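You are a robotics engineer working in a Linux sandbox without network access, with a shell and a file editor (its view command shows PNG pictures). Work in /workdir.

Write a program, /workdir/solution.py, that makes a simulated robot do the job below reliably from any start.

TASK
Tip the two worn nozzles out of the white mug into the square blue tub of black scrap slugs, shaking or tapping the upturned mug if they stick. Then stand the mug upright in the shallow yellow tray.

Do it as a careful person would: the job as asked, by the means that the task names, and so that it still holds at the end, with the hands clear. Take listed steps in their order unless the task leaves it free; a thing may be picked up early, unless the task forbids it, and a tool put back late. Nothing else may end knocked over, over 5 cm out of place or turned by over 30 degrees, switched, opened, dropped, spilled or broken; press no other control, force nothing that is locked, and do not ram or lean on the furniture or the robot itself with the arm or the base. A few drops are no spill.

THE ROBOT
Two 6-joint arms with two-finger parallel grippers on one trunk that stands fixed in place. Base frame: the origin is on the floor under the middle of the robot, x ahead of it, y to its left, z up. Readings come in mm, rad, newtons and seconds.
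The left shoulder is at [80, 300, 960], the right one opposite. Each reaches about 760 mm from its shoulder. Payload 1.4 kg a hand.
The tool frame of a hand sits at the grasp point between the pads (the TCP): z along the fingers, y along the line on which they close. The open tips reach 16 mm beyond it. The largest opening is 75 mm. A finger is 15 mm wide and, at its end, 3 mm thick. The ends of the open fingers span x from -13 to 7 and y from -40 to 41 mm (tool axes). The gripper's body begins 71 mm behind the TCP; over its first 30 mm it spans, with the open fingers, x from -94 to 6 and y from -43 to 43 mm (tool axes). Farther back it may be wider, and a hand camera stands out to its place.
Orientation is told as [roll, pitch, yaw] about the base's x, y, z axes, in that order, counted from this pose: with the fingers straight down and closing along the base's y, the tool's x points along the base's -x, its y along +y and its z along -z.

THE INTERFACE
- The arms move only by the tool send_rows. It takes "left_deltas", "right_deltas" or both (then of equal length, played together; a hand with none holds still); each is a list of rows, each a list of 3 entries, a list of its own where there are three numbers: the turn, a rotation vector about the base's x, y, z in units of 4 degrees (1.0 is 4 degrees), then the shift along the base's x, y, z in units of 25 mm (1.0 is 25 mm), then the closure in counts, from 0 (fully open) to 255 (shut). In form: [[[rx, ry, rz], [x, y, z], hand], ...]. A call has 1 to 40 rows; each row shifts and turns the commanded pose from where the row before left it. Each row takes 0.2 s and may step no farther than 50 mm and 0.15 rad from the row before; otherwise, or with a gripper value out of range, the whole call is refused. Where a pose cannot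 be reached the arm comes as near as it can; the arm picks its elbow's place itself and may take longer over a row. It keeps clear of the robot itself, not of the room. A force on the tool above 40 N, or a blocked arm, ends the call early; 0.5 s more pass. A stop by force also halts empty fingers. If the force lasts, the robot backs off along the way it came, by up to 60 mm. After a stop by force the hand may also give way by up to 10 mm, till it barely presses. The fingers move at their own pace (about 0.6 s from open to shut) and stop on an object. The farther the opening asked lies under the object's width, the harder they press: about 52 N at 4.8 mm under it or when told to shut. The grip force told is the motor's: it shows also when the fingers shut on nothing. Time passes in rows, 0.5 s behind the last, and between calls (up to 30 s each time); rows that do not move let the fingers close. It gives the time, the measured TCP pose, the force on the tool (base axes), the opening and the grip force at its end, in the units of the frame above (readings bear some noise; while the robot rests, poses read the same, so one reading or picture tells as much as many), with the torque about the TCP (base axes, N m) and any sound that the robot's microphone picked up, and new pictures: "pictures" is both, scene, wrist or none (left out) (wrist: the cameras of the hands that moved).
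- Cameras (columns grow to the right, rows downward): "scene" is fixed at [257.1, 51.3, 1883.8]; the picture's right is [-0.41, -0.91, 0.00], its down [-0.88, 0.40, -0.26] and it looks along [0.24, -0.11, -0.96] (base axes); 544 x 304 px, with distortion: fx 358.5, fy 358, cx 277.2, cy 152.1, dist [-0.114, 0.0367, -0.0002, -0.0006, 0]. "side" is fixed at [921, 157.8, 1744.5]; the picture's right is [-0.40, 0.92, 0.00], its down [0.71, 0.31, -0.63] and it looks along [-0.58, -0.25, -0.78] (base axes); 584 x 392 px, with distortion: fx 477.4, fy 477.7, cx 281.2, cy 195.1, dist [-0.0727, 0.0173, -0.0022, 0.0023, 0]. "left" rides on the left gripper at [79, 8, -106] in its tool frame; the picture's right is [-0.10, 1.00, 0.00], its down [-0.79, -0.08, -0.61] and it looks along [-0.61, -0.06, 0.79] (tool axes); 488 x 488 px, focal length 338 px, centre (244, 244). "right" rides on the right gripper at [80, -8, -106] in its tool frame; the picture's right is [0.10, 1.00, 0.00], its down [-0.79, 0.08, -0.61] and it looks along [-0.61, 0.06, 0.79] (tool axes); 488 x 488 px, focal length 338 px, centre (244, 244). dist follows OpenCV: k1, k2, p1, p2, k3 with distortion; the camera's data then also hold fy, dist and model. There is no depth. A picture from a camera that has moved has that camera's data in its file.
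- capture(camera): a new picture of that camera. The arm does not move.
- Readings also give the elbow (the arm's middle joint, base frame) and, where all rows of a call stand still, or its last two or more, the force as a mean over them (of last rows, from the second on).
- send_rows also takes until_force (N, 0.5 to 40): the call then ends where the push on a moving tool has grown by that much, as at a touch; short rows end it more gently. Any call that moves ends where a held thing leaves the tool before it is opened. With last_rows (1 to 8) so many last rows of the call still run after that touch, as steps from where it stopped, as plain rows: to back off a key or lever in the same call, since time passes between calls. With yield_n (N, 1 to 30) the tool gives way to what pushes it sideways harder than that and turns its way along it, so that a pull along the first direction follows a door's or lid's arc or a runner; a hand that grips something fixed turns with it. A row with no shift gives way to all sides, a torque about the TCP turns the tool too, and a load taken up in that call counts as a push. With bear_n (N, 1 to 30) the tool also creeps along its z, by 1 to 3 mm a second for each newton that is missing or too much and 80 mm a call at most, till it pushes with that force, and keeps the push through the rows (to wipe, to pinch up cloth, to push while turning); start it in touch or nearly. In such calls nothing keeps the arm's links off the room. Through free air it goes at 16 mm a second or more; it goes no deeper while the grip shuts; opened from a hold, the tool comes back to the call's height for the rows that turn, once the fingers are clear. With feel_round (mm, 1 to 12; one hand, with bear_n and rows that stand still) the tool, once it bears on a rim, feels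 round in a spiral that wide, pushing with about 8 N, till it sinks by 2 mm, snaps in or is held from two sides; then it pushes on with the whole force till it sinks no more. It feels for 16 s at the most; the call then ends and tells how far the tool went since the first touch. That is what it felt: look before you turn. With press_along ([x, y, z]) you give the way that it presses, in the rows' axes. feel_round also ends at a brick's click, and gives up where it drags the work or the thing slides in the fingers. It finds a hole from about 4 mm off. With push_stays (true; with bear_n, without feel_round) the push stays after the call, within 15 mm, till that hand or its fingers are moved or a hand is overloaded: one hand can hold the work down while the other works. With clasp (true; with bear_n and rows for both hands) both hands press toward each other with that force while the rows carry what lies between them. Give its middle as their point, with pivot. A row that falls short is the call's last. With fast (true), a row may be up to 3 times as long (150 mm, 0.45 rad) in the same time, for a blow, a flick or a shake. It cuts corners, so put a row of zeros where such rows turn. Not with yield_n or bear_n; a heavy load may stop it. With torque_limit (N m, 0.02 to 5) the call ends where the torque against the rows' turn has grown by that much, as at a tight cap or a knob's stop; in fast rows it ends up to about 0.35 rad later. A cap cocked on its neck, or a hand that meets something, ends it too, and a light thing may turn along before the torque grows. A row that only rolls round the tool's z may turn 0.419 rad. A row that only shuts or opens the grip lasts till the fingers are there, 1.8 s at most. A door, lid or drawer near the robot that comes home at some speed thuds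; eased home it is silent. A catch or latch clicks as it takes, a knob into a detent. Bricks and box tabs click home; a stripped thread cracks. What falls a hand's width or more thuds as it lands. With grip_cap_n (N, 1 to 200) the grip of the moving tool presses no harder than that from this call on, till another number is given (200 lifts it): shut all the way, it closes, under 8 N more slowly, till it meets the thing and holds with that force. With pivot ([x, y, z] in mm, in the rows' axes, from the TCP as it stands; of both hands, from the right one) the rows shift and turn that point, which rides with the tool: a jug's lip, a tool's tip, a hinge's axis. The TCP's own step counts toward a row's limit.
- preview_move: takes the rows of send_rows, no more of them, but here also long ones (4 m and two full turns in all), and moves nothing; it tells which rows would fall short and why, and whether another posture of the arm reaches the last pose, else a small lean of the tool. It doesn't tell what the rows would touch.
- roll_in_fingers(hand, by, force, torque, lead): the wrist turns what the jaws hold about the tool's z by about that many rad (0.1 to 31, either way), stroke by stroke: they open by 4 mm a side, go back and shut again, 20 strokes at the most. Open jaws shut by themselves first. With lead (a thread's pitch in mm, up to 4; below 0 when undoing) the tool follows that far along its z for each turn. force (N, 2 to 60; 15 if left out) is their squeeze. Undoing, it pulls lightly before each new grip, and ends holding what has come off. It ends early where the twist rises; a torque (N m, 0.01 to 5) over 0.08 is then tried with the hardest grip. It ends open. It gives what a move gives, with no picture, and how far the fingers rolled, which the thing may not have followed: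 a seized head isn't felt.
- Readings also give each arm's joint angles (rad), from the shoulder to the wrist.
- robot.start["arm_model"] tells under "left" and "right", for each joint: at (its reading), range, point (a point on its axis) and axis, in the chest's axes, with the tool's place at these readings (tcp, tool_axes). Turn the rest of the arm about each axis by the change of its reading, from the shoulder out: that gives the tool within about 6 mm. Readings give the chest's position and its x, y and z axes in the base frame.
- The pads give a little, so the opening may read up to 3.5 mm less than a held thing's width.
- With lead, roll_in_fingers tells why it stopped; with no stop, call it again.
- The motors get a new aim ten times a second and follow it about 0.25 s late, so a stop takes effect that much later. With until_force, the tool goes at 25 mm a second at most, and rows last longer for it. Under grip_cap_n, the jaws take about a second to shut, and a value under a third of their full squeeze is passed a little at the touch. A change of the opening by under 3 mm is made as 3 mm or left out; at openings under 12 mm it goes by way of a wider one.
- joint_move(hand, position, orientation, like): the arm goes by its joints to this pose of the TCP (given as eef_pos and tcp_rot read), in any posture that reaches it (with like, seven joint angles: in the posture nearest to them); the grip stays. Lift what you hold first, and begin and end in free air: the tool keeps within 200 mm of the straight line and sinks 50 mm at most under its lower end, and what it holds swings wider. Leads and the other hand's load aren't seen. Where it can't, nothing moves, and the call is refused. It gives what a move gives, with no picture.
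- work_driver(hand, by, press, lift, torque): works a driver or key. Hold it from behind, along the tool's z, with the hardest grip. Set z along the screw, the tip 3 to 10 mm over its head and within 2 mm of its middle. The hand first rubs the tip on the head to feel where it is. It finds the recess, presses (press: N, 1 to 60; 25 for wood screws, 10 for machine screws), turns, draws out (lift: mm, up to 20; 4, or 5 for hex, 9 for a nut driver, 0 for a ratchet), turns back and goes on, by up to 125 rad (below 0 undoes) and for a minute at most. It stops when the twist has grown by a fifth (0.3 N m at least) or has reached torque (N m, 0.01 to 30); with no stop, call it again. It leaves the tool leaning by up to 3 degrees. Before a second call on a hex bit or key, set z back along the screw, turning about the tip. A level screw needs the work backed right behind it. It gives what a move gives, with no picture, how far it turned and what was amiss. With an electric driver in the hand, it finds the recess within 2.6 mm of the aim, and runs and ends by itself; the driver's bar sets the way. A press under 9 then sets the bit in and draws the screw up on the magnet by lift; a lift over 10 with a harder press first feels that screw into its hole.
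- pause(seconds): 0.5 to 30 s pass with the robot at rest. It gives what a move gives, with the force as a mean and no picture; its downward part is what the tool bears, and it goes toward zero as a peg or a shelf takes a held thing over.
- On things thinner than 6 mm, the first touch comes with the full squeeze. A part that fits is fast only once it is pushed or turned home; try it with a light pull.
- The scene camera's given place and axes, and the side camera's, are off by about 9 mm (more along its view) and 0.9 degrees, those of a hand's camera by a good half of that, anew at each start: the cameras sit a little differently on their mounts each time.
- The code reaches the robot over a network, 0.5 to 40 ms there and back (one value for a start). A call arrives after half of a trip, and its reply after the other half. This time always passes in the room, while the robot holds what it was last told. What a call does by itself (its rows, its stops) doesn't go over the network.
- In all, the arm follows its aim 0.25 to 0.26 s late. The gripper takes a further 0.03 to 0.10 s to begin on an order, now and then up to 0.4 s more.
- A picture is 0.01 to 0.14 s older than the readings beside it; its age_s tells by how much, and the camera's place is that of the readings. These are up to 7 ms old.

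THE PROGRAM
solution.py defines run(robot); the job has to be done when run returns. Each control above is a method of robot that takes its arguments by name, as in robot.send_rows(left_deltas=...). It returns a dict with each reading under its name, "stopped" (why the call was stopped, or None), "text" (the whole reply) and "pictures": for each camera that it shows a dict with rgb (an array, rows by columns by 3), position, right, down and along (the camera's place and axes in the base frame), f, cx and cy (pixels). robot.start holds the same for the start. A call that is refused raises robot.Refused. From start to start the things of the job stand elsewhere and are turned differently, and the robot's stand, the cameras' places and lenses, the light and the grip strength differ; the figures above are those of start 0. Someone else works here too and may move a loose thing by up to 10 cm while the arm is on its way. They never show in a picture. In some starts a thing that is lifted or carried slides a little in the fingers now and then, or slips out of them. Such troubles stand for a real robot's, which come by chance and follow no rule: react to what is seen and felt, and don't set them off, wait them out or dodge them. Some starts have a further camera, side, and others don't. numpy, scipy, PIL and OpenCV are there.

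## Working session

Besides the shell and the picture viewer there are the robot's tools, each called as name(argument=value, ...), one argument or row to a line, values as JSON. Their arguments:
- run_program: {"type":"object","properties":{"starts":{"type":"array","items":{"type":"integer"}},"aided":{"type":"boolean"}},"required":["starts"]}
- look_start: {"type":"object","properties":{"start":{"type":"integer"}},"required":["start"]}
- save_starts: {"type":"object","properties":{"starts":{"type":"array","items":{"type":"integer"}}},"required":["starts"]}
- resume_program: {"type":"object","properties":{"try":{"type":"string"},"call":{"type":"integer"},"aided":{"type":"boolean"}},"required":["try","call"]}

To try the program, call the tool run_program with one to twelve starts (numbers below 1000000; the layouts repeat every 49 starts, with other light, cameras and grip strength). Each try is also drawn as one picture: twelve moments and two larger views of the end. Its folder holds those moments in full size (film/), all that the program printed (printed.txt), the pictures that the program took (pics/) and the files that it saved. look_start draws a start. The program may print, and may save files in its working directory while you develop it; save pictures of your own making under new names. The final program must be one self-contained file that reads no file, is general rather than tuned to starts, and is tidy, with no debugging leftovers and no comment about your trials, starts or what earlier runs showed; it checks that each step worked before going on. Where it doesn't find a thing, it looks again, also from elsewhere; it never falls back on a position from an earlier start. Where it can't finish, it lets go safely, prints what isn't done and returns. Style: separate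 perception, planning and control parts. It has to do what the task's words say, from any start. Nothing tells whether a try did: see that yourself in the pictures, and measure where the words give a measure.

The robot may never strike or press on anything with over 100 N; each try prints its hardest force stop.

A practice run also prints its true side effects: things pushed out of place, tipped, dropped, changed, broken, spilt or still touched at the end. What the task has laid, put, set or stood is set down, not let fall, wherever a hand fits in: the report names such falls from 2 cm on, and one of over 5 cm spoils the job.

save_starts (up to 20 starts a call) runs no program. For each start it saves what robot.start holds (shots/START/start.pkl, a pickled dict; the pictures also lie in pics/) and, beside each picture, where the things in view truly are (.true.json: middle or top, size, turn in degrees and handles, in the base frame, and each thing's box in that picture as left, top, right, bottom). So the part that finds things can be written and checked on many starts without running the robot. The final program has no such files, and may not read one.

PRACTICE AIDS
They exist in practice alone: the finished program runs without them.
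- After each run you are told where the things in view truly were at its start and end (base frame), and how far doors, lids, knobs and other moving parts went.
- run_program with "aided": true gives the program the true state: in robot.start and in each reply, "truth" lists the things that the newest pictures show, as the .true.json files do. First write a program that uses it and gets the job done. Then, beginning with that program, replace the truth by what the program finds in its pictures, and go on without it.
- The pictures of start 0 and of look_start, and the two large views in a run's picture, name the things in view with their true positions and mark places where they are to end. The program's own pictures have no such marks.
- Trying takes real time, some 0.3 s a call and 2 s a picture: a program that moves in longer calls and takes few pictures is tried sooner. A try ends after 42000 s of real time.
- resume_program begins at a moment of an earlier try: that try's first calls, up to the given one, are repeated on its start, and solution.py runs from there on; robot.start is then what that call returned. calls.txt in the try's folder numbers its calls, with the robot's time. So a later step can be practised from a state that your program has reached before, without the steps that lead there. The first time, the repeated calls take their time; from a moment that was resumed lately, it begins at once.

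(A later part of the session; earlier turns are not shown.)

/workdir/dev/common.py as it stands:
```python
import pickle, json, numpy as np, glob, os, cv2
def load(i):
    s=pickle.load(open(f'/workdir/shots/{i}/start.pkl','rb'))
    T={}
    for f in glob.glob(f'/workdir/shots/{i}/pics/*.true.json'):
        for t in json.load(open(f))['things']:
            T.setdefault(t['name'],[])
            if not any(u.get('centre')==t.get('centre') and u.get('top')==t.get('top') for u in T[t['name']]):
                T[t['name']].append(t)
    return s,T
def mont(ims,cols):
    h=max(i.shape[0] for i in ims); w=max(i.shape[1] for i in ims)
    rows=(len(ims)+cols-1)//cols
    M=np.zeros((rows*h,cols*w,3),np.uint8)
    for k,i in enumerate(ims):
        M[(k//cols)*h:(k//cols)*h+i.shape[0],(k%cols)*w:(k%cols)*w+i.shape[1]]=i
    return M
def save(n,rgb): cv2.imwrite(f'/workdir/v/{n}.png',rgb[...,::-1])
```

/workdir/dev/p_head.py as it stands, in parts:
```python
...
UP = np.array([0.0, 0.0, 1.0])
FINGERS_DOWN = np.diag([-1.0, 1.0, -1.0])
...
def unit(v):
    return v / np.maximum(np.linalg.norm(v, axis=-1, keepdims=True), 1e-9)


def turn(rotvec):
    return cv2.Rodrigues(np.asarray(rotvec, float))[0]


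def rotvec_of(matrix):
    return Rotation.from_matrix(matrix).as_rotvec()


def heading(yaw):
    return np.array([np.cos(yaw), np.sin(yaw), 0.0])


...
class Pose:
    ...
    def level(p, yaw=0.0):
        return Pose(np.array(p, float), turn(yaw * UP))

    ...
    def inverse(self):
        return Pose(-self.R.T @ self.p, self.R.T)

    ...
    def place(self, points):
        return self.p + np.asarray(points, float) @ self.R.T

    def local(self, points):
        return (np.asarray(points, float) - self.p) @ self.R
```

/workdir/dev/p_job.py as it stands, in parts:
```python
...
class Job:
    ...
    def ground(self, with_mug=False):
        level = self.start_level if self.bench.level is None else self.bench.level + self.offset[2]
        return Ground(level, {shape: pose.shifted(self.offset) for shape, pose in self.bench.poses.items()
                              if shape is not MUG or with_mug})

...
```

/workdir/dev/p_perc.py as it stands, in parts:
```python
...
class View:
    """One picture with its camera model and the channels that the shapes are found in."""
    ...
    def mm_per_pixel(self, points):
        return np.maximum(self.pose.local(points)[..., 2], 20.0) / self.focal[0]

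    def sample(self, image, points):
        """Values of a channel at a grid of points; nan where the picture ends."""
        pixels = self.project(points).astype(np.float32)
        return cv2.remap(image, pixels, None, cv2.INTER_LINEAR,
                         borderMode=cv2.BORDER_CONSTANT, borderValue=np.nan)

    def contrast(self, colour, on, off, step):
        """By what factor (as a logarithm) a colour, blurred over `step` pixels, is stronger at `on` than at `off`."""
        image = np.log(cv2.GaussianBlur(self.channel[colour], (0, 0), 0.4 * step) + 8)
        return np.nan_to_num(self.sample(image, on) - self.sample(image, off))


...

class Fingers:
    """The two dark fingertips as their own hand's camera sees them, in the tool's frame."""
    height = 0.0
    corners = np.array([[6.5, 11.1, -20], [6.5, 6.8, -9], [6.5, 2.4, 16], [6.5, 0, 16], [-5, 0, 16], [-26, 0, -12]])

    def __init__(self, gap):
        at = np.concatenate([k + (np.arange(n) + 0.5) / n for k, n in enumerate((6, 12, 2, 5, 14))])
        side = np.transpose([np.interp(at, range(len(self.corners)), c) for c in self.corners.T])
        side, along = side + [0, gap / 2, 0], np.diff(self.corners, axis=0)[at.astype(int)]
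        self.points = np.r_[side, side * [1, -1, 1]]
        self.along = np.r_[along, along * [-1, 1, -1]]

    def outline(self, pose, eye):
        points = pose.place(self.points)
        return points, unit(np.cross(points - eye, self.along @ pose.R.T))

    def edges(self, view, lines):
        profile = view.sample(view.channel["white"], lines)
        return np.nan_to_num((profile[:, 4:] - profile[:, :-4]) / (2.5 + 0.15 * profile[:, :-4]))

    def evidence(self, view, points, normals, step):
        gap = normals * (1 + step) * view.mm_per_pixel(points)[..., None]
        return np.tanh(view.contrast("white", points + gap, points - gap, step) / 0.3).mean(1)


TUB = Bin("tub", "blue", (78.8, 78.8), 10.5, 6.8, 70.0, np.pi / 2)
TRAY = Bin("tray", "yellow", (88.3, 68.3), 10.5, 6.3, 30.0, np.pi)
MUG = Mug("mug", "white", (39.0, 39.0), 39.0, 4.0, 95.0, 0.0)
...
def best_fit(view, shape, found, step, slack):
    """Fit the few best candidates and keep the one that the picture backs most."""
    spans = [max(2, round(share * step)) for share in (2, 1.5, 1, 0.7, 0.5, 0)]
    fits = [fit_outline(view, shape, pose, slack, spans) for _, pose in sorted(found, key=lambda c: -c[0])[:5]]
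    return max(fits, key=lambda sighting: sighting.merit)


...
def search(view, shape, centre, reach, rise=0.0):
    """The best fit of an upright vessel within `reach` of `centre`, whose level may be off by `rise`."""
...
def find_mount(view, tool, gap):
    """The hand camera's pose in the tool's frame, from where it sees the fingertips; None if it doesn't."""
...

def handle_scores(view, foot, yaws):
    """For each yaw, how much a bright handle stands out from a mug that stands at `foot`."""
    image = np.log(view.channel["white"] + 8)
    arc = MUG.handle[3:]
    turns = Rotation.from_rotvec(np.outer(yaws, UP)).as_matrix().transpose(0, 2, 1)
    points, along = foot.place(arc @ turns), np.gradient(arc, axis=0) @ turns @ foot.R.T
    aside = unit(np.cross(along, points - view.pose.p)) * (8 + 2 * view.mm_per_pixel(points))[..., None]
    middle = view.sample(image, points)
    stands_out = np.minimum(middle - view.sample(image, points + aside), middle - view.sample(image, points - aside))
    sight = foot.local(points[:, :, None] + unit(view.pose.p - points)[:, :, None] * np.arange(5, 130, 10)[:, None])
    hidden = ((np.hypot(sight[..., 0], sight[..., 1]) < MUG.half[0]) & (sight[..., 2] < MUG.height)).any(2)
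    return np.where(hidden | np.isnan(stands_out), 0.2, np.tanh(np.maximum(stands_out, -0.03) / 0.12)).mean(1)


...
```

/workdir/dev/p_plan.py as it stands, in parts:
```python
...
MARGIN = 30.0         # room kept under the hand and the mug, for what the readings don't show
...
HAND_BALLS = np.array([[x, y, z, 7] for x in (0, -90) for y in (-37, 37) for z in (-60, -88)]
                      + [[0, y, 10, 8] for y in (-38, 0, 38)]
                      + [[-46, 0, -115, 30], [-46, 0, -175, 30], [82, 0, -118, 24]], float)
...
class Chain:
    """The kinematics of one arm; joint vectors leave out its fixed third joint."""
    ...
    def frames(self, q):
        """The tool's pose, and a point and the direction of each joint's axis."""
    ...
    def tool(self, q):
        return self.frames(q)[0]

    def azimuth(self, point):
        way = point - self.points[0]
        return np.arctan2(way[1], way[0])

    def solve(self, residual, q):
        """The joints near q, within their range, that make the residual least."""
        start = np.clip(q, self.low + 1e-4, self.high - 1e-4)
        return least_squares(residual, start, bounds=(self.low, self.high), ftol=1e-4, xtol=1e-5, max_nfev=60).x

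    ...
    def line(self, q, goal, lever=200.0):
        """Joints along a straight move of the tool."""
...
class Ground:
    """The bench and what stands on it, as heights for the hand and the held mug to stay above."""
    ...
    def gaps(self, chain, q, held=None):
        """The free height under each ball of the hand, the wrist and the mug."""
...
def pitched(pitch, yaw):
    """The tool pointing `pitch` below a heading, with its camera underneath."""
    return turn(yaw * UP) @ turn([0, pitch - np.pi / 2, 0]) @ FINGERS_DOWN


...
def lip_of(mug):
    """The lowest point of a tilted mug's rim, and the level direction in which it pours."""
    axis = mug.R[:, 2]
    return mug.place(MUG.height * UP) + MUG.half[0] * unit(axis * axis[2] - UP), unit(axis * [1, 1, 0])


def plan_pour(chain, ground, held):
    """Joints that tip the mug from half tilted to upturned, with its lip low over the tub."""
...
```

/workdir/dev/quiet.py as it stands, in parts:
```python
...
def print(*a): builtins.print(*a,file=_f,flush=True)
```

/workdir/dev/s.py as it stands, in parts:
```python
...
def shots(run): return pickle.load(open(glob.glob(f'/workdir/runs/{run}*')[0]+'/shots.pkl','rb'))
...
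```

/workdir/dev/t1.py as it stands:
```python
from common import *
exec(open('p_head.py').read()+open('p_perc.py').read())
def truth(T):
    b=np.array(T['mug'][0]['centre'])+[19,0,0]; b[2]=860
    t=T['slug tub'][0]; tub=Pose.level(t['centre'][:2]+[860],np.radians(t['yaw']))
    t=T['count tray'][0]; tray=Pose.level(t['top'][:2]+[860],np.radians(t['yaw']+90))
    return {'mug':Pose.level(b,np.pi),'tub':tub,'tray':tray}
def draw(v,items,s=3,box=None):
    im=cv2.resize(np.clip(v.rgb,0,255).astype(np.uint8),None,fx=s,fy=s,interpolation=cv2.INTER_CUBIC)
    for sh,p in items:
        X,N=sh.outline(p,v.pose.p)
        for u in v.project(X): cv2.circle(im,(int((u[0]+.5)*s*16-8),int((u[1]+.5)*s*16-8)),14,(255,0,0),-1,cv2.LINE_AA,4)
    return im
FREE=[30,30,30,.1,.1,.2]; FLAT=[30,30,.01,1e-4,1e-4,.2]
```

```bash
cd /workdir/dev && python - <<'E'
from common import *
fs=[f'/workdir/runs/019_start0/pics/{k}_left.png' for k in('010','066','118')]+sorted(glob.glob('/workdir/runs/019_start3/pics/*_left.png'))[1:4]+sorted(glob.glob('/workdir/runs/019_start10/pics/*_left.png'))[1:2]+sorted(glob.glob('/workdir/runs/018_start1/pics/*_left.png'))[13:14]
save('m',mont([cv2.resize(cv2.imread(f)[...,::-1],None,fx=.7,fy=.7,interpolation=cv2.INTER_AREA) for f in fs],4))
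E
```

```text
(no output)
```

View /workdir/v/m.png

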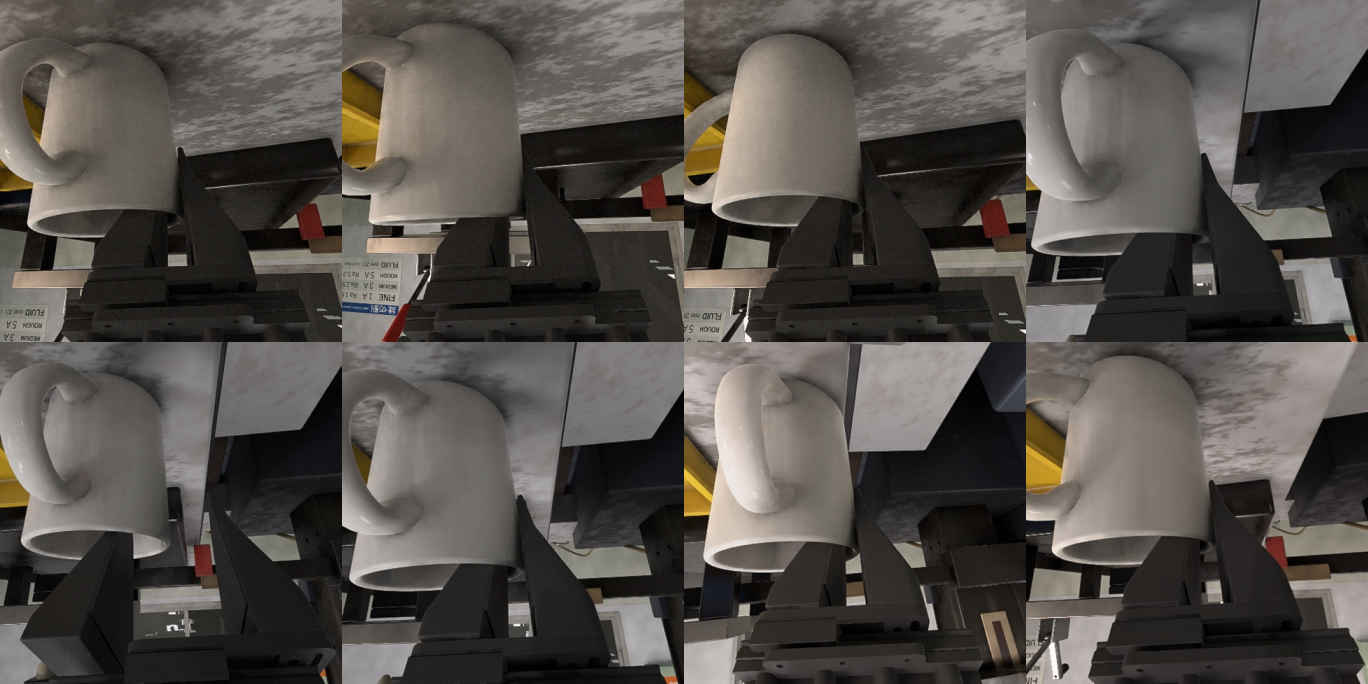

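```bash
cd /workdir/dev && cat > t15.py <<'E'
exec(open('t1.py').read()+open('p_plan.py').read())
import time,sys
np.set_printoptions(linewidth=200,suppress=True)
def pinch(chain, foot, yaw, p, side=1):
    d=np.interp(np.degrees(p),[40,45,50,55,60,65],[13.5,19,24.5,28,31,31]); f=heading(yaw)
    rear=-(d/np.tan(p)+6.5/np.sin(p)); front=16*np.cos(p)+5*np.sin(p)+max(0,(d+16*np.sin(p)-5*np.cos(p))*np.tan(p-np.radians(53)))
    return Pose(foot+35.5*side*np.cross(UP,f)-(rear+front)/2*f+(95-d)*UP,pitched(p,yaw))
if __name__=='__main__':
  for i in eval(sys.argv[1]):
    s,T=load(i); G=truth(T); ch=Chain(s,'left'); g=Ground(860.,{TUB:G['tub'],TRAY:G['tray']})
    for pd in (40,50,60):
        yaw=ch.azimuth(G['mug'].p+[0,39,0]); held=pinch(ch,G['mug'].p,yaw,np.radians(pd)).inverse()@G['mug']
        try:
            P=plan_pour(ch,g,held); M=[ch.tool(q)@held for q in P]
            tl=np.degrees([x.tilt for x in M]); lz=[lip_of(x)[0][2]-930 for x in M]
            cl=[]
            for q,m in zip(P,M):
                lip,way=lip_of(m); pts=lip+np.outer([10,25,40,55],way)-np.outer([5,30,80,150],UP); pts=pts[pts[:,2]>900]
                cl.append((np.linalg.norm(ch.tool(q).place(HAND_BALLS[:,:3])[:,None]-pts,axis=2).min(1)-HAND_BALLS[:,3]).min())
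            print(i,pd,f'tilt{tl[-1]:.0f} lip',np.interp([95,110,120,140],tl,lz).round(),'clear',np.interp([95,110,120,140],tl,cl).round(),np.degrees(P[0]).round(),np.degrees(P[-1]).round())
        except Trouble as e: print(i,pd,e)
E
python t15.py "[0,1,3,10,24,33,38]"; python - <<'E'
exec(open('/workdir/dev/t1.py').read()+open('/workdir/dev/p_plan.py').read())
s,T=load(0); ch=Chain(s,'left'); print(ch.points.round(),ch.axes.round(2),np.degrees(ch.zero).round(),np.degrees(ch.low).round(),np.degrees(ch.high).round())
E
```

```text
0 40 tilt135 lip [30. 40. 60. 89.] clear [45. 42. 40. 37.] [ 37.  55.  51. -14.  75. -45.] [  36.   60.   75.  -73.   48. -113.]
0 50 tilt135 lip [30. 39. 59. 89.] clear [45. 47. 47. 44.] [ 38.  60.  38.  -2.  76. -41.] [  35.   65.   65.  -72.   38. -113.]
0 60 the arm cannot upturn the mug over the tub
1 40 tilt135 lip [30. 39. 59. 95.] clear [44. 41. 38. 33.] [ 35.  43.  74. -23.  42. -47.] [  32.   48.   94.  -83.   18. -113.]
1 50 tilt130 lip [30. 40. 61. 84.] clear [46. 49. 47. 44.] [ 38.  40.  72. -13.  53. -48.] [  36.   47.   98.  -83.   31. -113.]
1 60 tilt125 lip [29. 41. 62. 73.] clear [44. 46. 47. 48.] [ 40.  41.  66.  -2.  64. -49.] [  39.   46.  102.  -83.   45. -113.]
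3 40 tilt135 lip [29. 40. 60. 89.] clear [45. 42. 40. 36.] [ 41.  48.  65. -21.  70. -46.] [  41.   54.   87.  -79.   43. -113.]
3 50 tilt135 lip [30. 37. 57. 86.] clear [44. 45. 46. 45.] [ 43.  50.  57. -11.  79. -42.] [  43.   57.   84.  -82.   52. -113.]
3 60 tilt135 lip [29. 38. 59. 93.] clear [42. 44. 45. 45.] [ 43.  54.  46.   1.  74. -37.] [  42.   61.   77.  -83.   47. -113.]
10 40 tilt130 lip [ 30.  39.  59. 108.] clear [44. 40. 38. 35.] [ 21.  29.  96. -30.  36. -50.] [  18.   30.  117.  -83.   18. -113.]
10 50 tilt125 lip [30. 41. 62. 95.] clear [47. 49. 46. 45.] [ 23.  28.  95. -23.  47. -49.] [  22.   30.  121.  -83.   31. -113.]
10 60 tilt120 lip [30. 44. 82. 82.] clear [45. 47. 48. 48.] [ 26.  27.  91. -12.  58. -51.] [  26.   30.  124.  -83.   45. -113.]
24 40 tilt135 lip [32. 40. 60. 89.] clear [45. 42. 40. 37.] [ 45.  57.  45. -10.  77. -45.] [  44.   62.   71.  -71.   48. -113.]
24 50 tilt135 lip [30. 39. 59. 90.] clear [45. 47. 48. 44.] [ 46.  63.  31.   1.  80. -40.] [  43.   67.   60.  -69.   40. -113.]
24 60 the arm cannot upturn the mug over the tub
33 40 the arm cannot upturn the mug over the tub
33 50 the arm cannot upturn the mug over the tub
33 60 the arm cannot upturn the mug over the tub
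38 40 the arm cannot upturn the mug over the tub
38 50 the arm cannot upturn the mug over the tub
38 60 the arm cannot upturn the mug over the tub
[[  60.  300.  919.]
 [  80.  300.  960.]
 [ 198.  301. 1196.]
 [ 441.  302. 1126.]
 [ 480.  302. 1052.]
 [ 441.  302. 1016.]] [[ 0.    0.   -1.  ]
 [-0.01  1.    0.  ]
 [-0.01  1.    0.  ]
 [-0.01  1.    0.  ]
 [ 1.    0.01  0.  ]
 [-0.   -0.    1.  ]] [-0. 27. 93. 60. 90. -0.] [-143.  -83.   27.  -83.   18. -113.] [168. 113. 170.  83. 162. 113.]
```

```bash
cd /workdir/dev && python t14.py | awk '{print $1, $(NF-9),$(NF-8),$(NF-7),$(NF-6),$(NF-5),$(NF-4),$(NF-3),$(NF-2),$(NF-1),$NF}' | head -40 | paste - - ; cat > t16.py <<'E'
import sys
__name__='x'
exec(open('t15.py').read())
def tipped(chain,ground,held,tilt,near,stiffness):
    tub = ground.things[TUB].p; rim = ground.level + TUB.height
    def miss(mug):
        lip, way = lip_of(mug); return (lip + 25 * way - tub)[:2]
    def residual(q):
        mug = chain.tool(q) @ held
        return np.r_[800 * (mug.tilt - tilt), miss(mug), 0.2 * (lip_of(mug)[0][2] - rim), stiffness * (q - near), 4 * np.minimum(ground.gaps(chain, q, held) - MARGIN, 0)]
    q = chain.solve(residual, near); mug = chain.tool(q) @ held
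    print(f'   t{np.degrees(mug.tilt):.0f} miss{np.linalg.norm(miss(mug)):.0f} lip{lip_of(mug)[0][2]-rim:.0f} gap{ground.gaps(chain, q, held).min():.0f}',np.degrees(q).round(), 'way',np.degrees(np.arctan2(*lip_of(mug)[1][1::-1])).round(), 'nz',chain.tool(q).R[2,1].round(2))
    return q
for i,pd in ((33,50),(38,50),(0,60)):
    s,T=load(i); G=truth(T); ch=Chain(s,'left'); g=Ground(860.,{TUB:G['tub'],TRAY:G['tray']}); print(i,pd)
    yaw=ch.azimuth(G['mug'].p+[0,39,0]); held=pinch(ch,G['mug'].p,yaw,np.radians(pd)).inverse()@G['mug']
    q=np.radians([0,55,70,-75,55,-112]); q[0]=-ch.azimuth(G['tub'].p)-.2
    for k,t in enumerate(range(130,50,-15)): q=tipped(ch,g,held,np.radians(t),q,70 if k else 10)
E
python t16.py
```

```text
0 | l 70 60 65 | r 30 50 55	1 | l 70 65 70 | r 25 45 50
2 | l 65 50 55 | r 30 45 55	3 | l 70 65 70 | r 15 40 45
4 | l 80 80 80 | r 0 35 40	5 | l 60 55 60 | r 15 35 40
6 | l 65 50 60 | r 30 45 50	7 | l 70 60 65 | r 35 55 60
8 | l 65 70 70 | r 0 45 55	9 | l 80 70 75 | r 35 55 60
10 | l 80 80 80 | r 0 35 40	11 | l 70 65 70 | r 25 50 55
12 | l 70 70 70 | r 0 40 45	13 | l 70 65 70 | r 0 35 40
14 | l 65 60 65 | r 0 40 45	15 | l 70 75 75 | r 15 55 55
16 | l 80 75 75 | r 45 70 70	17 | l 70 55 60 | r 35 55 60
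18 | l 80 70 75 | r 35 50 55	19 | l 70 60 65 | r 15 45 45
20 | l 70 65 70 | r 15 40 45	21 | l 70 60 65 | r 25 40 45
22 | l 80 75 75 | r 50 70 70	23 | l 75 70 75 | r 45 65 70
24 | l 80 75 75 | r 60 80 80	25 | l 65 50 55 | r 45 60 65
26 | l 75 65 70 | r 40 60 65	27 | l 80 75 80 | r 20 45 50
28 | l 60 55 60 | r 25 50 55	29 | l 65 50 55 | r 45 60 65
30 | l 65 50 55 | r 45 60 65	31 | l 70 70 75 | r 0 35 40
32 | l 70 65 70 | r 20 45 50	33 | l 60 45 50 | r 50 65 70
34 | l 75 65 70 | r 50 70 75	35 | l 70 65 70 | r 20 40 45
36 | l 65 70 75 | r 0 45 50	37 | l 70 70 75 | r 0 35 40
38 | l 55 45 50 | r 30 50 55	39 | l 60 50 55 | r 35 55 60
33 50
   t130 miss1 lip77 gap30 [  47.   76.   43.  -55.   57. -113.] way 140.0 nz 0.74
   t115 miss2 lip48 gap30 [  47.   73.   45.  -45.   59. -104.] way 142.0 nz 0.9
   t100 miss7 lip29 gap30 [ 47.  71.  44. -33.  63. -93.] way 146.0 nz 0.98
   t85 miss17 lip43 gap30 [ 47.  68.  39. -19.  69. -79.] way 151.0 nz 0.98
   t71 miss29 lip69 gap29 [ 47.  68.  30.  -8.  79. -59.] way 157.0 nz 0.86
   t56 miss43 lip91 gap29 [ 47.  67.  27.  -2.  91. -34.] way 159.0 nz 0.55
38 50
   t130 miss2 lip77 gap30 [  38.   77.   40.  -53.   57. -113.] way 148.0 nz 0.74
   t115 miss2 lip48 gap30 [  38.   74.   42.  -43.   59. -104.] way 151.0 nz 0.9
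   t100 miss8 lip30 gap30 [ 38.  72.  41. -31.  63. -93.] way 154.0 nz 0.98
   t85 miss17 lip31 gap30 [ 38.  71.  36. -19.  69. -80.] way 160.0 nz 0.99
   t71 miss30 lip61 gap30 [ 39.  70.  28.  -9.  79. -58.] way 166.0 nz 0.85
   t56 miss46 lip87 gap29 [ 39.  67.  27.  -2.  91. -34.] way 168.0 nz 0.56
0 60
   t130 miss0 lip84 gap30 [  38.   63.   68.  -71.   51. -113.] way 128.0 nz 0.68
   t115 miss1 lip50 gap30 [  38.   60.   71.  -60.   52. -104.] way 132.0 nz 0.87
   t100 miss5 lip29 gap30 [ 38.  58.  69. -45.  54. -95.] way 136.0 nz 0.98
   t85 miss11 lip37 gap30 [ 38.  56.  63. -28.  59. -81.] way 141.0 nz 0.99
   t71 miss19 lip61 gap29 [ 38.  56.  51. -11.  67. -62.] way 146.0 nz 0.86
   t56 miss31 lip84 gap29 [ 38.  57.  39.   6.  78. -41.] way 151.0 nz 0.6awk: cmd. line:1: (FILENAME=- FNR=41) fatal: attempt to access field -5
```

```bash
cd /workdir/dev && cat > t17.py <<'E'
exec(open('t1.py').read())
import sys
ims=[];ims2=[]
for d in sorted(glob.glob('/workdir/runs/01[12]*')):
    S=pickle.load(open(d+'/shots.pkl','rb')); R=[s for s in S if s['name']=='right']
    for s,L in zip(R,(ims,ims2)):
        v=View('right',s['pic']); v.pose=Pose(*s['tool'])@Pose(*s['mount'])
        f=search(v,TUB,s['bench']['tub'][0],130,rise=40); g=np.arange(-85,85,.65); X,Y=np.meshgrid(g,g)
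        L.append(np.clip(np.nan_to_num(v.sample(v.rgb,f.pose.place(np.stack([X,Y,X*0+20],-1)))),0,255).astype(np.uint8))
    print(d,f.merit,[(t['size'],t['tilt'],t['centre']) for t in s['truth'] if t['name']=='flush nozzle'])
print(s['truth'])
save('m',mont(ims+ims2,5))
E
python t17.py | cut -c1-900
```

```text
/workdir/runs/011_start0 0.9353686145373753 [([28.0, 28.0, 20.0], 126, [547.0, -87.0, 873.0]), ([28.0, 28.0, 20.0], 0, [508.0, -110.0, 874.0])]
/workdir/runs/012_start1 0.8702767193317413 [([28.0, 28.0, 20.0], 0, [490.0, -48.0, 874.0]), ([28.0, 28.0, 20.0], 126, [459.0, -46.0, 873.0])]
/workdir/runs/012_start2 0.8991180743489946 [([28.0, 28.0, 20.0], 125, [556.0, -259.0, 873.0]), ([28.0, 28.0, 20.0], 92, [532.0, -137.0, 877.0])]
/workdir/runs/012_start3 0.9954323172569275 [([28.0, 28.0, 20.0], 125, [521.0, -243.0, 873.0]), ([28.0, 28.0, 20.0], 125, [439.0, -225.0, 873.0])]
/workdir/runs/012_start33 0.9237776824406215 [([28.0, 28.0, 20.0], 126, [474.0, -213.0, 873.0]), ([28.0, 28.0, 20.0], 94, [467.0, -250.0, 878.0])]
[{'name': 'mug', 'centre': [519.0, 26.0, 988.0], 'size': [116.0, 78.0, 95.0], 'yaw': -170.0, 'tilt': 11, 'foot_top_z': [929.0, 1048.0], 'handles': [[466.0, 17.0, 987.0]]}, {'name': 'slug tub', 'centre': [530.0, -255.0, 895.0], 'size': [150.0, 150.0, 70.0], 'yaw': -90.0, 'tilt': 0, 'foot_top_z': [860.0, 930.0]}, {'name': 'flush nozzle', 'centre': [474.0, -213.0, 873.0], 'size': [28.0, 28.0, 20.0], 'yaw': 80.0, 'tilt': 126, 'foot_top_z': [854.0, 892.0]}, {'name': 'flush nozzle', 'centre': [467.0, -250.0, 878.0], 'size': [28.0, 28.0, 20.0], 'yaw': 38.0, 'tilt': 94, 'foot_top_z': [858.0, 897.0]}, {'name': 'count tray', 'top': [520.0, -100.0, 864.0], 'size': [124.0, 164.0], 'yaw': -90.0}, {'name': 'counting tray', 'centre': [520.0, -100.0, 875.0], 'size':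 [130.0, 170.0, 30.0], 'yaw': -90.0, 'tilt': 0, 'foot_top_z': [860.0, 890.0]}, {'name': 'spline slug', 'centre': [493.0, -235.0, 885.0], 'si
```

View /workdir/v/m.png

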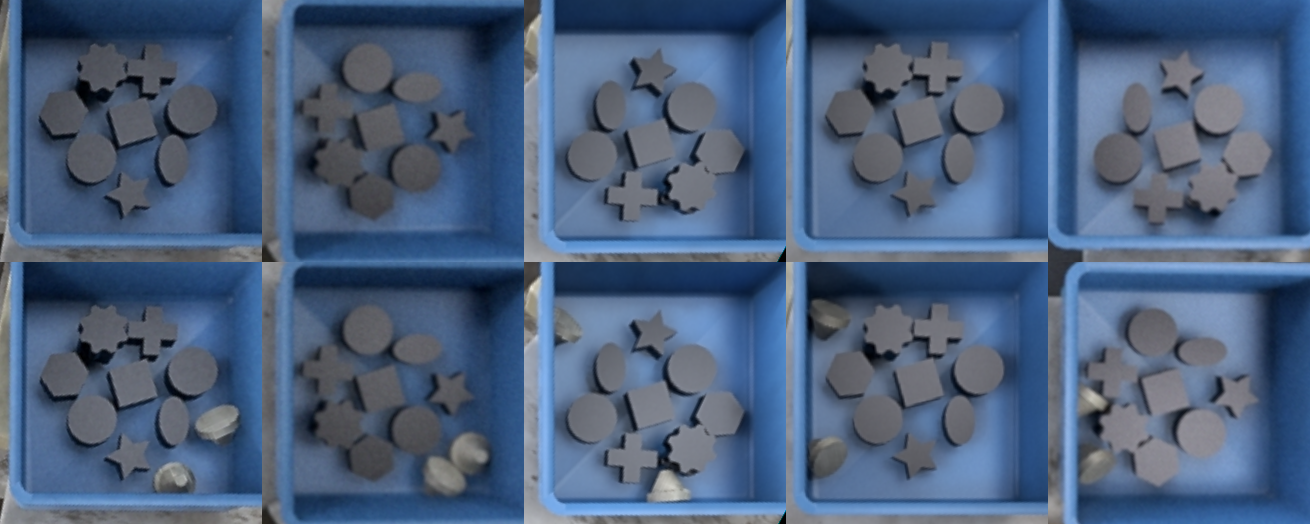

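```bash
cd /workdir/dev && cat > t18.py <<'E'
exec(open('t1.py').read()+open('p_plan.py').read())
np.set_printoptions(linewidth=200,suppress=True)
def look_joints(chain, ground, mount, target, eye, aside, roll):
    aim = np.array([0, -np.sin(aside), np.cos(aside)])
    def residual(q):
        camera = chain.tool(q) @ mount
        return np.r_[(camera.p - eye)*[1,1,.3], 600 * (unit(camera.local(target)) - aim), 10 * (q[5]-roll), 10 * np.minimum(ground.gaps(chain, q) - 1.5 * MARGIN, 0)]
    q=chain.easy.copy(); q[5]=roll; q[0]=-chain.azimuth(target)
    return chain.solve(residual, q)
for i in (0,1,10,24,33,38):
    s,T=load(i); G=truth(T); ch=Chain(s,'right'); g=Ground(860.,{TUB:G['tub'],TRAY:G['tray']})
    tool=Pose(np.array(s['right_eef_pos']),Rotation.from_euler('xyz',s['right_tcp_rot']).as_matrix()@FINGERS_DOWN); mount=tool.inverse()@View('right',s['pictures']['right']).pose
    t=G['tub'].p+20*UP
    for roll in(0,1.9,-1.9):
        q=look_joints(ch,g,mount,t,t+330*UP,.25,roll); c=ch.tool(q)@mount; l=c.local(t)
        print(i,roll,np.degrees(q).round(),'eye',(c.p-t).round(),'ang',np.degrees(np.arctan2(l[:2],l[2])).round(),'tcp',(ch.tool(q).p-t).round(),'wrist',(ch.frames(q)[1][3]-t).round())
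E
python t18.py
```

```text
0 0 [17. 50. 29. 83. 90. -4.] eye [-134.  -55.  189.] ang [  0. -18.] tcp [-35. -10. 112.] wrist [-66. -17. 354.]
0 1.9 [  2.  42.  46.  83.  67. 113.] eye [-10.  -4. 270.] ang [ -0. -14.] tcp [-11. -32. 140.] wrist [ -59. -137.  345.]
0 -1.9 [  31.   39.   46.   83.  111. -113.] eye [ -6.  -2. 292.] ang [  0. -14.] tcp [-30.  15. 162.] wrist [-134.   68.  368.]
1 0 [  41.   23.   65.   83.  112. -108.] eye [ -2.  -1. 315.] ang [  0. -14.] tcp [-29.  12. 185.] wrist [-132.   55.  393.]
1 1.9 [  7.  24.  65.  83.  67. 113.] eye [ -3.  -2. 304.] ang [ -0. -14.] tcp [ -4. -32. 175.] wrist [ -36. -138.  382.]
1 -1.9 [  41.   21.   65.   83.  111. -113.] eye [ -1.  -0. 325.] ang [  0. -14.] tcp [-30.  10. 195.] wrist [-137.   46.  403.]
10 0 [ 22.  47.  43.  81.  66. 111.] eye [ -9.  -8. 242.] ang [ -0. -14.] tcp [  3. -34. 112.] wrist [  -1. -149.  317.]
10 1.9 [ 23.  46.  41.  83.  67. 113.] eye [-10.  -9. 260.] ang [ -0. -14.] tcp [  1. -35. 130.] wrist [  -8. -151.  334.]
10 -1.9 [  51.   43.   42.   83.  111. -113.] eye [ -7.  -5. 283.] ang [  0. -14.] tcp [-34.   3. 153.] wrist [-151.   15.  358.]
24 0 [ 28.  28.  64.  83. 114. -93.] eye [ -9.  -0. 286.] ang [ -0. -14.] tcp [-25.  24. 156.] wrist [-94. 109. 363.]
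24 1.9 [ -7.  24.  65.  83.  67. 113.] eye [ -3.  -1. 305.] ang [ -0. -14.] tcp [-12. -30. 175.] wrist [ -70. -125.  383.]
24 -1.9 [  26.   21.   65.   83.  111. -113.] eye [ -1.  -0. 325.] ang [  0. -14.] tcp [-26.  18. 195.] wrist [-121.   79.  403.]
33 0 [  21.   27.   59.   83.  111. -112.] eye [ -2.  -0. 315.] ang [  0. -14.] tcp [-25.  20. 185.] wrist [-114.   91.  392.]
33 1.9 [-11.  30.  59.  83.  67. 113.] eye [ -5.  -1. 294.] ang [ -0. -14.] tcp [-15. -29. 164.] wrist [ -80. -120.  371.]
33 -1.9 [  21.   27.   59.   83.  111. -113.] eye [ -2.  -0. 315.] ang [  0. -14.] tcp [-25.  20. 186.] wrist [-115.   90.  393.]
38 0 [12. 52. 27. 78. 90. -2.] eye [-159.  -47.  177.] ang [  0. -18.] tcp [-49. -10. 112.] wrist [-104.  -21.  350.]
38 1.9 [ -2.  54.  32.  83.  66. 113.] eye [-19.  -5. 243.] ang [ -0. -14.] tcp [-16. -32. 113.] wrist [ -78. -134.  315.]
38 -1.9 [  25.   50.   33.   83.  112. -113.] eye [-13.  -2. 266.] ang [  0. -14.] tcp [-31.  17. 135.] wrist [-135.   78.  338.]
```

```bash
cd /workdir/runs && grep -h -B3 -A1 "reach" 012_start3/dbg.txt | cut -c1-700; grep -l "reach" */dbg.txt */printed.txt; cat 012_start1/dbg.txt | cut -c1-170 | head -80
```

```text
 89.5 l stand n4 at[551,154,958] e[0,0,-2][-0,-1,0] g7.8 F[1,0,-1]  
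 92.3 l stand n11 at[555,152,954] e[4,-2,11][-1,-3,0] g7.8 F[-0,1,5]  
   cap#24 left stand mug [549,119,866] y170 t13 noz [521,-243,873] [439,-225,873] | think [539,120,873] t3
 94.2 l stand n4 at[556,152,956] e[6,-1,13][-1,-3,0] g45.8 F[-0,0,-0]  ["left hand out of reach, approached as far as the arm can: row 1 (row 1: the arm can't take that pose from this posture; short by 0.0 mm and 0.052 rad)"]
006_start24/dbg.txt
010_start1/dbg.txt
012_start3/dbg.txt
003_start0/printed.txt
012_start3/printed.txt
  2.8 l  n9 at[397,301,1001] e[-0,-0,-5][-0,1,-0] g75.0 F[-4,0,-4]  
  5.3 l park n10 at[300,451,1058] e[0,1,-1][-0,0,-0] g75.0 F[3,-0,2]  
  7.7 r  n9 at[398,-300,1000] e[-0,0,-5][-0,1,0] g75.0 F[2,0,-2]  
 10.2 r park n10 at[300,-450,1059] e[0,-0,-1][0,0,0] g75.0 F[3,-1,3]  
   cap#0 scene survey mug [521,204,860] y180 t0 noz [535,204,877] [505,204,877] 
   cap#1 side survey  
      search scene tub [479,-142,859] y34 t0.5 sup0.98 mer0.95 d1.3
      search scene tray [532,40,859] y0 t0.6 sup1.00 mer1.00 d1.1
      search scene mug [530,176,859] y0 t0.2 sup0.98 mer0.97 d0.7
      search side tub [474,-100,856] y33 t0.7 sup1.00 mer0.95 d0.9
      search side tray [529,83,856] y-1 t0.4 sup1.00 mer1.00 d0.9
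 18.7 r view_tub n32 at[370,-142,1138] e[-1,-1,-1][0,0,-0] g75.0 F[-0,-2,-2]  
   cap#2 right view_tub mug [521,204,860] y180 t0 noz [535,204,877] [505,204,877] 
 25.7 r view_tub>park n32 at[300,-449,1058] e[-0,0,-1][-0,0,0] g75.0 F[2,1,-1]  
   cap#3 scene view_tub mug [521,204,860] y180 t0 noz [535,204,877] [505,204,877] 
   cap#4 side view_tub  
 29.0 l pick_up>locate_mug n13 at[442,200,1075] e[-1,2,1][-0,-0,0] g75.0 F[-4,2,-3]  
   cap#5 left pick_up>locate_mug mug [521,204,860] y180 t0 noz [535,204,877] [505,204,877] 
      search left mug [520,202,870] y0 t1.1 sup0.90 mer0.93 d1.2
   cap#6 scene pick_up>locate_mug mug [521,204,860] y180 t0 noz [535,204,877] [505,204,877] 
   cap#7 side pick_up>locate_mug  
      search scene mug [530,176,859] y0 t0.2 sup0.98 mer0.97 d0.7
      search scene mug [530,176,859] y0 t0.2 sup0.98 mer0.97 d0.7
      search side mug [532,174,859] y0 t0.9 sup0.96 mer0.92 d0.7
      plan_pinch [-7,40] mug [516,201,868] y180
 32.4 l pick_up n9 at[504,237,1019] e[1,-1,-4][0,1,-0] g46.0 F[2,-1,1]  
   cap#8 left pick_up>track_mug mug [521,204,860] y180 t0 noz [535,204,877] [505,204,877] 
      track left mug [521,208,865] y180 t1.6 sup0.96 mer0.95 d0.5
 34.1 l pick_up n5 at[530,237,1000] e[-0,-2,5][-1,-0,-0] g46.0 F[-1,-0,1]  
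 35.4 l pick_up n4 at[530,239,997] e[0,-0,2][-0,-1,0] g46.0 F[3,-1,3]  
   cap#9 left pick_up>track_mug mug [521,204,860] y180 t0 noz [535,204,877] [505,204,877] 
      track left mug [518,207,865] y180 t0.3 sup0.90 mer0.89 d0.4
 37.4 l pick_up n7 at[532,239,948] e[1,-0,1][-0,-1,0] g46.0 F[-0,0,2]  
   cap#10 left pick_up mug [521,204,860] y180 t0 noz [535,204,877] [505,204,877] 
 39.2 l pick_up n4 at[532,240,947] e[1,1,0][-0,-1,0] g10.4 F[-3,1,2]  
   cap#11 left pick_up mug [525,207,860] y-175 t1 noz [540,208,877] [509,206,877] | think [518,206,865] t0
 41.2 l pick_up n7 at[532,240,948] e[2,0,2][-0,-1,-0] g10.4 F[-4,1,-2]  
 43.7 l pick_up n10 at[533,240,1036] e[3,1,-11][-0,0,0] g10.4 F[-0,0,-6]  
   cap#12 left pick_up mug [526,207,948] y-175 t1 noz [540,208,964] [510,206,965] | think [518,206,954] t1
      plan_pour [35,43,73,-26,40,-47] [33,48,94,-83,18,-113]
 50.2 l empty n28 at[533,-158,1074] e[0,3,9][-0,-0,1] g10.4 F[-3,2,-3]  
   cap#13 scene empty mug [530,-176,956] y75 t54 noz [553,-173,985] | think [561,-197,998] t55
   cap#14 side empty  
      search scene tub [482,-129,859] y23 t0.1 sup0.30 mer0.31 d2.8
      search side tub [478,-142,859] y33 t0.4 sup0.59 mer0.57 d1.3
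 58.3 l empty n36 at[440,-116,1088] e[-1,1,6][-0,0,0] g10.4 F[-5,1,-1]  
   cap#15 scene empty mug [481,-150,1034] y38 t131 noz [459,-46,873] | think [499,-171,1127] t135
   cap#16 side empty  
 63.9 l empty n25 at[532,-159,1070] e[-0,2,5][-1,-1,-0] g10.4 F[-4,3,-4]  
 70.1 l empty n28 at[537,239,1043] e[6,-2,1][-0,-1,-1] g10.4 F[4,-1,-2]  
   cap#17 left empty mug [530,204,954] y-176 t1 noz [459,-46,873] | think [523,205,961] t0
 77.1 r empty>view_tub n32 at[370,-141,1139] e[-0,0,-0][0,0,-0] g75.0 F[-1,-3,-3]  
   cap#18 right empty>view_tub mug [530,204,954] y-176 t1 noz [490,-48,874] [459,-46,873] | think [523,205,961] t0
 84.1 r empty>view_tub>park n32 at[301,-449,1065] e[1,1,-0][-0,0,0] g75.0 F[2,-1,1]  
   cap#19 scene empty>view_tub mug [530,204,954] y-176 t1 noz [490,-48,874] [459,-46,873] | think [523,205,961] t0
   cap#20 side empty>view_tub  
      plan_stand [525,70,869] room 23
 86.8 l stand n10 at[548,102,1015] e[-1,3,4][-0,-0,1] g10.4 F[-4,2,-2]  
 88.1 l stand n4 at[548,102,1015] e[-1,3,4][-0,-0,1] g10.4 F[-4,2,-4]  
 89.5 l stand n4 at[551,97,1014] e[1,-1,4][-1,-1,0] g10.4 F[-2,1,-3]  
 90.8 l stand n4 at[552,97,1014] e[2,-1,3][-1,-1,0] g10.4 F[0,0,-0]  
 92.1 l stand n4 at[550,98,1008] e[1,-1,-3][-1,-1,0] g10.2 F[2,-0,-0]  
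   cap#21 scene stand mug [534,70,918] y167 t2 noz [490,-48,874] [459,-46,873] | think [527,68,926] t1
   cap#22 side stand  
      search scene tray [532,41,859] y-0 t0.3 sup0.70 mer0.70 d1.2
   cap#23 left stand mug [534,70,918] y167 t2 noz [490,-48,874] [459,-46,873] | think [527,68,926] t1
 94.6 l stand n8 at[551,98,965] e[1,-1,3][-1,-1,1] g10.2 F[-4,1,-1]  
 96.0 l stand n4 at[550,98,963] e[0,-1,-0][-1,-1,0] g10.2 F[0,-1,-0]  
 98.7 l stand n11 at[549,97,953] e[-0,-1,6][-1,-2,0] g10.2 F[2,-1,7]  
   cap#24 left stand mug [533,69,864] y166 t3 noz [490,-48,874] [459,-46,873] | think [527,68,871] t2
101.1 l stand n4 at[550,98,954] e[0,-1,7][-1,-2,0] g45.2 F[0,0,0]  
103.5 l stand n9 at[548,98,999] e[-2,-0,-21][0,1,0] g45.2 F[1,-0,-2]  
   cap#25 left stand mug [536,69,864] y167 t0 noz [490,-48,874] [459,-46,873] 
107.7 l stand>park n18 at[304,450,1065] e[4,-0,0][0,-0,-1] g45.2 F[3,1,2]  
   cap#26 scene  mug [536,69,864] y167 t0 noz [490,-48,874] [459,-46,873] 
   cap#27 side   
```

```bash
cd /workdir/runs && grep -h -B1 -A2 "reach" 006_start24/dbg.txt 010_start1/dbg.txt 003_start0/printed.txt | cut -c1-420 | grep -v "^  " | head -24; tail -5 012_start3/calls.txt | cut -c1-300; grep -h "heard" */dbg.txt | sed 's/.*\[\(.heard.*\)/\1/' | cut -c1-100 | sort | uniq -c; grep -h -o "stopped in row.*" */dbg.txt */printed.txt | cut -c1-250 | sort | uniq | head
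```

```text
open l t 50.0 at [326. -29. 952.] err [ 5. -4. 14.] [-1.8 -2.3  1. ] gap 74.8  ["left hand out of reach, approached as far as the arm can: row 1 (row 1: the arm can't take that pose from this posture; short by 0.0 mm and 0.052 rad)"]
out l t 51.8 at [272. -25. 984.] err [ 1. -0. -7.] [-0.9 -1.6  0.8] gap 74.8  
--
aim [  41.    9.   67.   60.   77. -114.] [-0. -0. -0.  0. -0. -0.]
 r t 47.1 at [ 405.  -73. 1168.] err [ -9. -81.  -4.] [ 20.8  23.4 -14. ] gap 75.0  ['right hand out of reach, approached as far as the arm can: row 6 (row 6: the arm would meet the other arm; short by 10.0 mm and 0.087 rad)']
show l t 48.0 at [ 454.  127. 1098.] err [-2.  7. -6.] [-15.3  -0.4  -0.3] gap 9.4  ['left hand out of reach, approached as far as the arm can: row 2 (row 2: the arm would meet the other arm; short by 2.0 mm and 0.07 rad)']
aim [ 36.   7.  73.  53.  67. -92.] [0. 0. 0. 0. 0. 0.]
 r t 49.8 at [ 412.  -86. 1152.] err [ -7. -79.  -6.] [ 21.1  22.7 -14.3] gap 75.0  
--
left_elbow: [209.1, 260.8, 1187.1]
left hand out of reach, approached as far as the arm can: row 4 (row 4: joint 4 at its end (1 is at the shoulder); short by 11.0 mm and 0.0 rad)
right_eef_pos: [396.5, -304.2, 1010.8]
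right_tcp_rot: [-0.007, -0.007, -0.003]
49 88.2 s send_rows
50 89.5 s send_rows
51 92.3 s send_rows
52 92.3 s capture
53 94.2 s send_rows
      4 'heard: thud']
stopped in row 1 (left hand):  [([420.0, 77.0, 891.0], 86)] []
stopped in row 10 (
stopped in row 10 (left hand): the held thing left the tool; the commanded pose is now the measured one)
stopped in row 4 (left hand): the held thing left the tool; the commanded pose is now the measured one ['stopped in row 4 (left hand): the held thing left the tool; the commanded pose is now the measured one']
stopped in row 5 (l
stopped in row 6 (l
stopped in row 6 (left hand): the held thing left the tool; the commanded pose is now the measured one)
stopped in row 7 (l
stopped in row 7 (left hand): the held thing left the tool; the commanded pose is now the measured one)
stopped in row 9 (left hand): the held thing left the tool; the commanded pose is now the measured one)
```

```bash
cd /workdir/dev && cp p_perc.py p_perc.bak && cp p_plan.py p_plan.bak && cp p_ctrl.py p_ctrl.bak && cp p_job.py p_job.bak && python - <<'E'
s=open('p_perc.py').read()
s=s.replace('''class Fingers:
''','''class HeldMug:
    """The mug from close by at its side, as the hand that holds it sees it: flanks, foot and lip."""
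    plain = 34  # so many points, on the flanks and the foot, may lie on a lighter or a darker ground

    def outline(self, pose, eye):
        eye, radius, lip, foot = pose.local(eye), MUG.half[0], MUG.wall / 2, 4.0
        facing = np.arctan2(eye[1], eye[0])
        half = np.arccos(min(radius / np.hypot(eye[0], eye[1]), 1.0))

        def rounded_edge(angles, height, rounding, side):
            centres = heading(angles) * (radius - rounding) + height * UP
            normals = unit(np.cross(heading(angles + np.pi / 2), centres - eye))
            normals *= np.where(normals[:, 2:] * side < 0, -1, 1)
            return centres + rounding * normals, normals

        near = facing + half * np.linspace(-0.9, 0.9, 14)
        far = facing + np.linspace(half, 2 * np.pi - half, 14) if eye[2] > MUG.height else near
        flanks = heading(facing + np.repeat([-half, half], 10))
        parts = [(radius * flanks + np.outer(np.tile(np.linspace(10, 88, 10), 2), UP), flanks),
                 rounded_edge(near, foot, foot, -1), rounded_edge(np.r_[near, far], MUG.height - lip, lip, 1)]
        points, normals = (np.concatenate(part) for part in zip(*parts))
        return pose.place(points), normals @ pose.R.T

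    def edges(self, view, lines):
        profile = view.sample(view.channel["white"], lines)
        fall = np.nan_to_num((profile[:, :-4] - profile[:, 4:]) / (1.5 + 0.025 * profile[:, :-4]))
        return np.r_[np.abs(fall[:self.plain]), fall[self.plain:]]

    def evidence(self, view, points, normals, step):
        gap = normals * (1 + 0.6 * step) * view.mm_per_pixel(points)[..., None]
        fall = view.contrast("white", points - gap, points + gap, step)
        return np.c_[np.tanh(np.abs(fall[:, :self.plain]) / 0.15), np.tanh(fall[:, self.plain:] / 0.25)].mean(1)


class Fingers:
''')
s=s.replace('''def handle_scores(''','''def find_held(view, tool, held):
    """The mug in the fingers, where it may have slid along its axis and turned about the closing line."""
    shape, step = HeldMug(), 4
    poses = [tool @ Pose(np.zeros(3), turn([0, pivot, 0])) @ held @ Pose.level(-slide * UP)
             for pivot in np.radians(np.arange(-27, 28, 3)) for slide in np.arange(-8, 48, 2)]
    points, normals = (np.array(part) for part in zip(*(shape.outline(pose, view.pose.p) for pose in poses)))
    scores = shape.evidence(view, points, normals, step)
    peaks = np.flatnonzero(scores == maximum_filter(scores.reshape(19, -1), 3).ravel())
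    return best_fit(view, shape, [(scores[k], poses[k]) for k in peaks], step + 2, [3, 3, 3, 0.05, 0.05, 0.001])


def handle_scores(''')
open('p_perc.py','w').write(s)
s=open('p_head.py').read()
s=s.replace("    return np.array([np.cos(yaw), np.sin(yaw), 0.0])","    return np.stack([np.cos(yaw), np.sin(yaw), np.zeros_like(yaw)], -1)")
open('p_head.py','w').write(s)
E
cat > t19.py <<'E'
import sys,time
__name__='x'
exec(open('t15.py').read())
ims=[]
cases=[('019_start0',0,60),('019_start0',2,50),('019_start0',4,60),('019_start3',0,60),('019_start3',2,60),('019_start3',3,50),('019_start10',0,60),('019_start3',5,68)]
for run,k,pd in cases:
    d=f'/workdir/runs/{run}/pics'; f=sorted(glob.glob(d+'/*_left.png'))[1+k*(2 if run.endswith('t0') else 1)]
    def V(f):
        j=json.load(open(f[:-3]+'json')); j['rgb']=cv2.imread(f)[...,::-1]; return View('left',j)
    s,T=load(int(run.split('start')[1])); tool=Pose(np.array(s['left_eef_pos']),Rotation.from_euler('xyz',s['left_tcp_rot']).as_matrix()@FINGERS_DOWN); v0=View('left',s['pictures']['left'])
    mount=find_mount(v0,tool,75) or tool.inverse()@v0.pose
    v=View('left',dict(s['pictures']['left'],rgb=cv2.imread(f)[...,::-1])); g=pinch(None,np.zeros(3),0.,np.radians(pd)); v.pose=g@mount
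    t0=time.time(); fit=find_held(v,g,g.inverse())
    print(run,f[-12:],fit.pose.p.round(1),np.degrees(rotvec_of(fit.pose.R)).round(1),f'{fit.support:.2f} {fit.merit:.2f} {fit.doubt:.1f} {time.time()-t0:.2f}s')
    ims.append(cv2.resize(draw(v,[(HeldMug(),fit.pose)],2)[:800,:760],None,fx=.45,fy=.45,interpolation=cv2.INTER_AREA))
save('m',mont(ims,4))
E
sed -i 's/,14,(255,0,0)/,int(14*1.8),(255,0,0)/' t1.py; python t19.py
```

```text
019_start0 010_left.png [ 5.7 -2.2 -1.9] [-2.  -1.4 -0. ] 0.66 0.72 0.4 0.10s
019_start0 066_left.png [-11.5   1.3   8.1] [-0.6 10.1 -0.1] 0.55 0.48 0.4 0.10s
019_start0 118_left.png [ 5.3 -1.1 -8. ] [-1.1 -1.5 -0. ] 0.66 0.76 0.4 0.10s
019_start3 009_left.png [ 6.2 -1.5  0.5] [-2.  -1.8  0. ] 0.56 0.67 0.4 0.10s
019_start3 036_left.png [ 6.3 -2.9 -3.5] [-2.2 -1.7  0.1] 0.60 0.68 0.3 0.11s
019_start3 054_left.png [22.3 -2.9  2.2] [ -0.9 -14.2   0.1] 0.45 0.46 0.5 0.10s
019_start10 009_left.png [ 5.  -7.1 -7.3] [-3.   0.6  0. ] 0.66 0.68 0.4 0.11s
019_start3 080_left.png [-30.2   1.8  -7.7] [ 1.6 23.9  0.3] 0.47 0.42 0.5 0.11s
```

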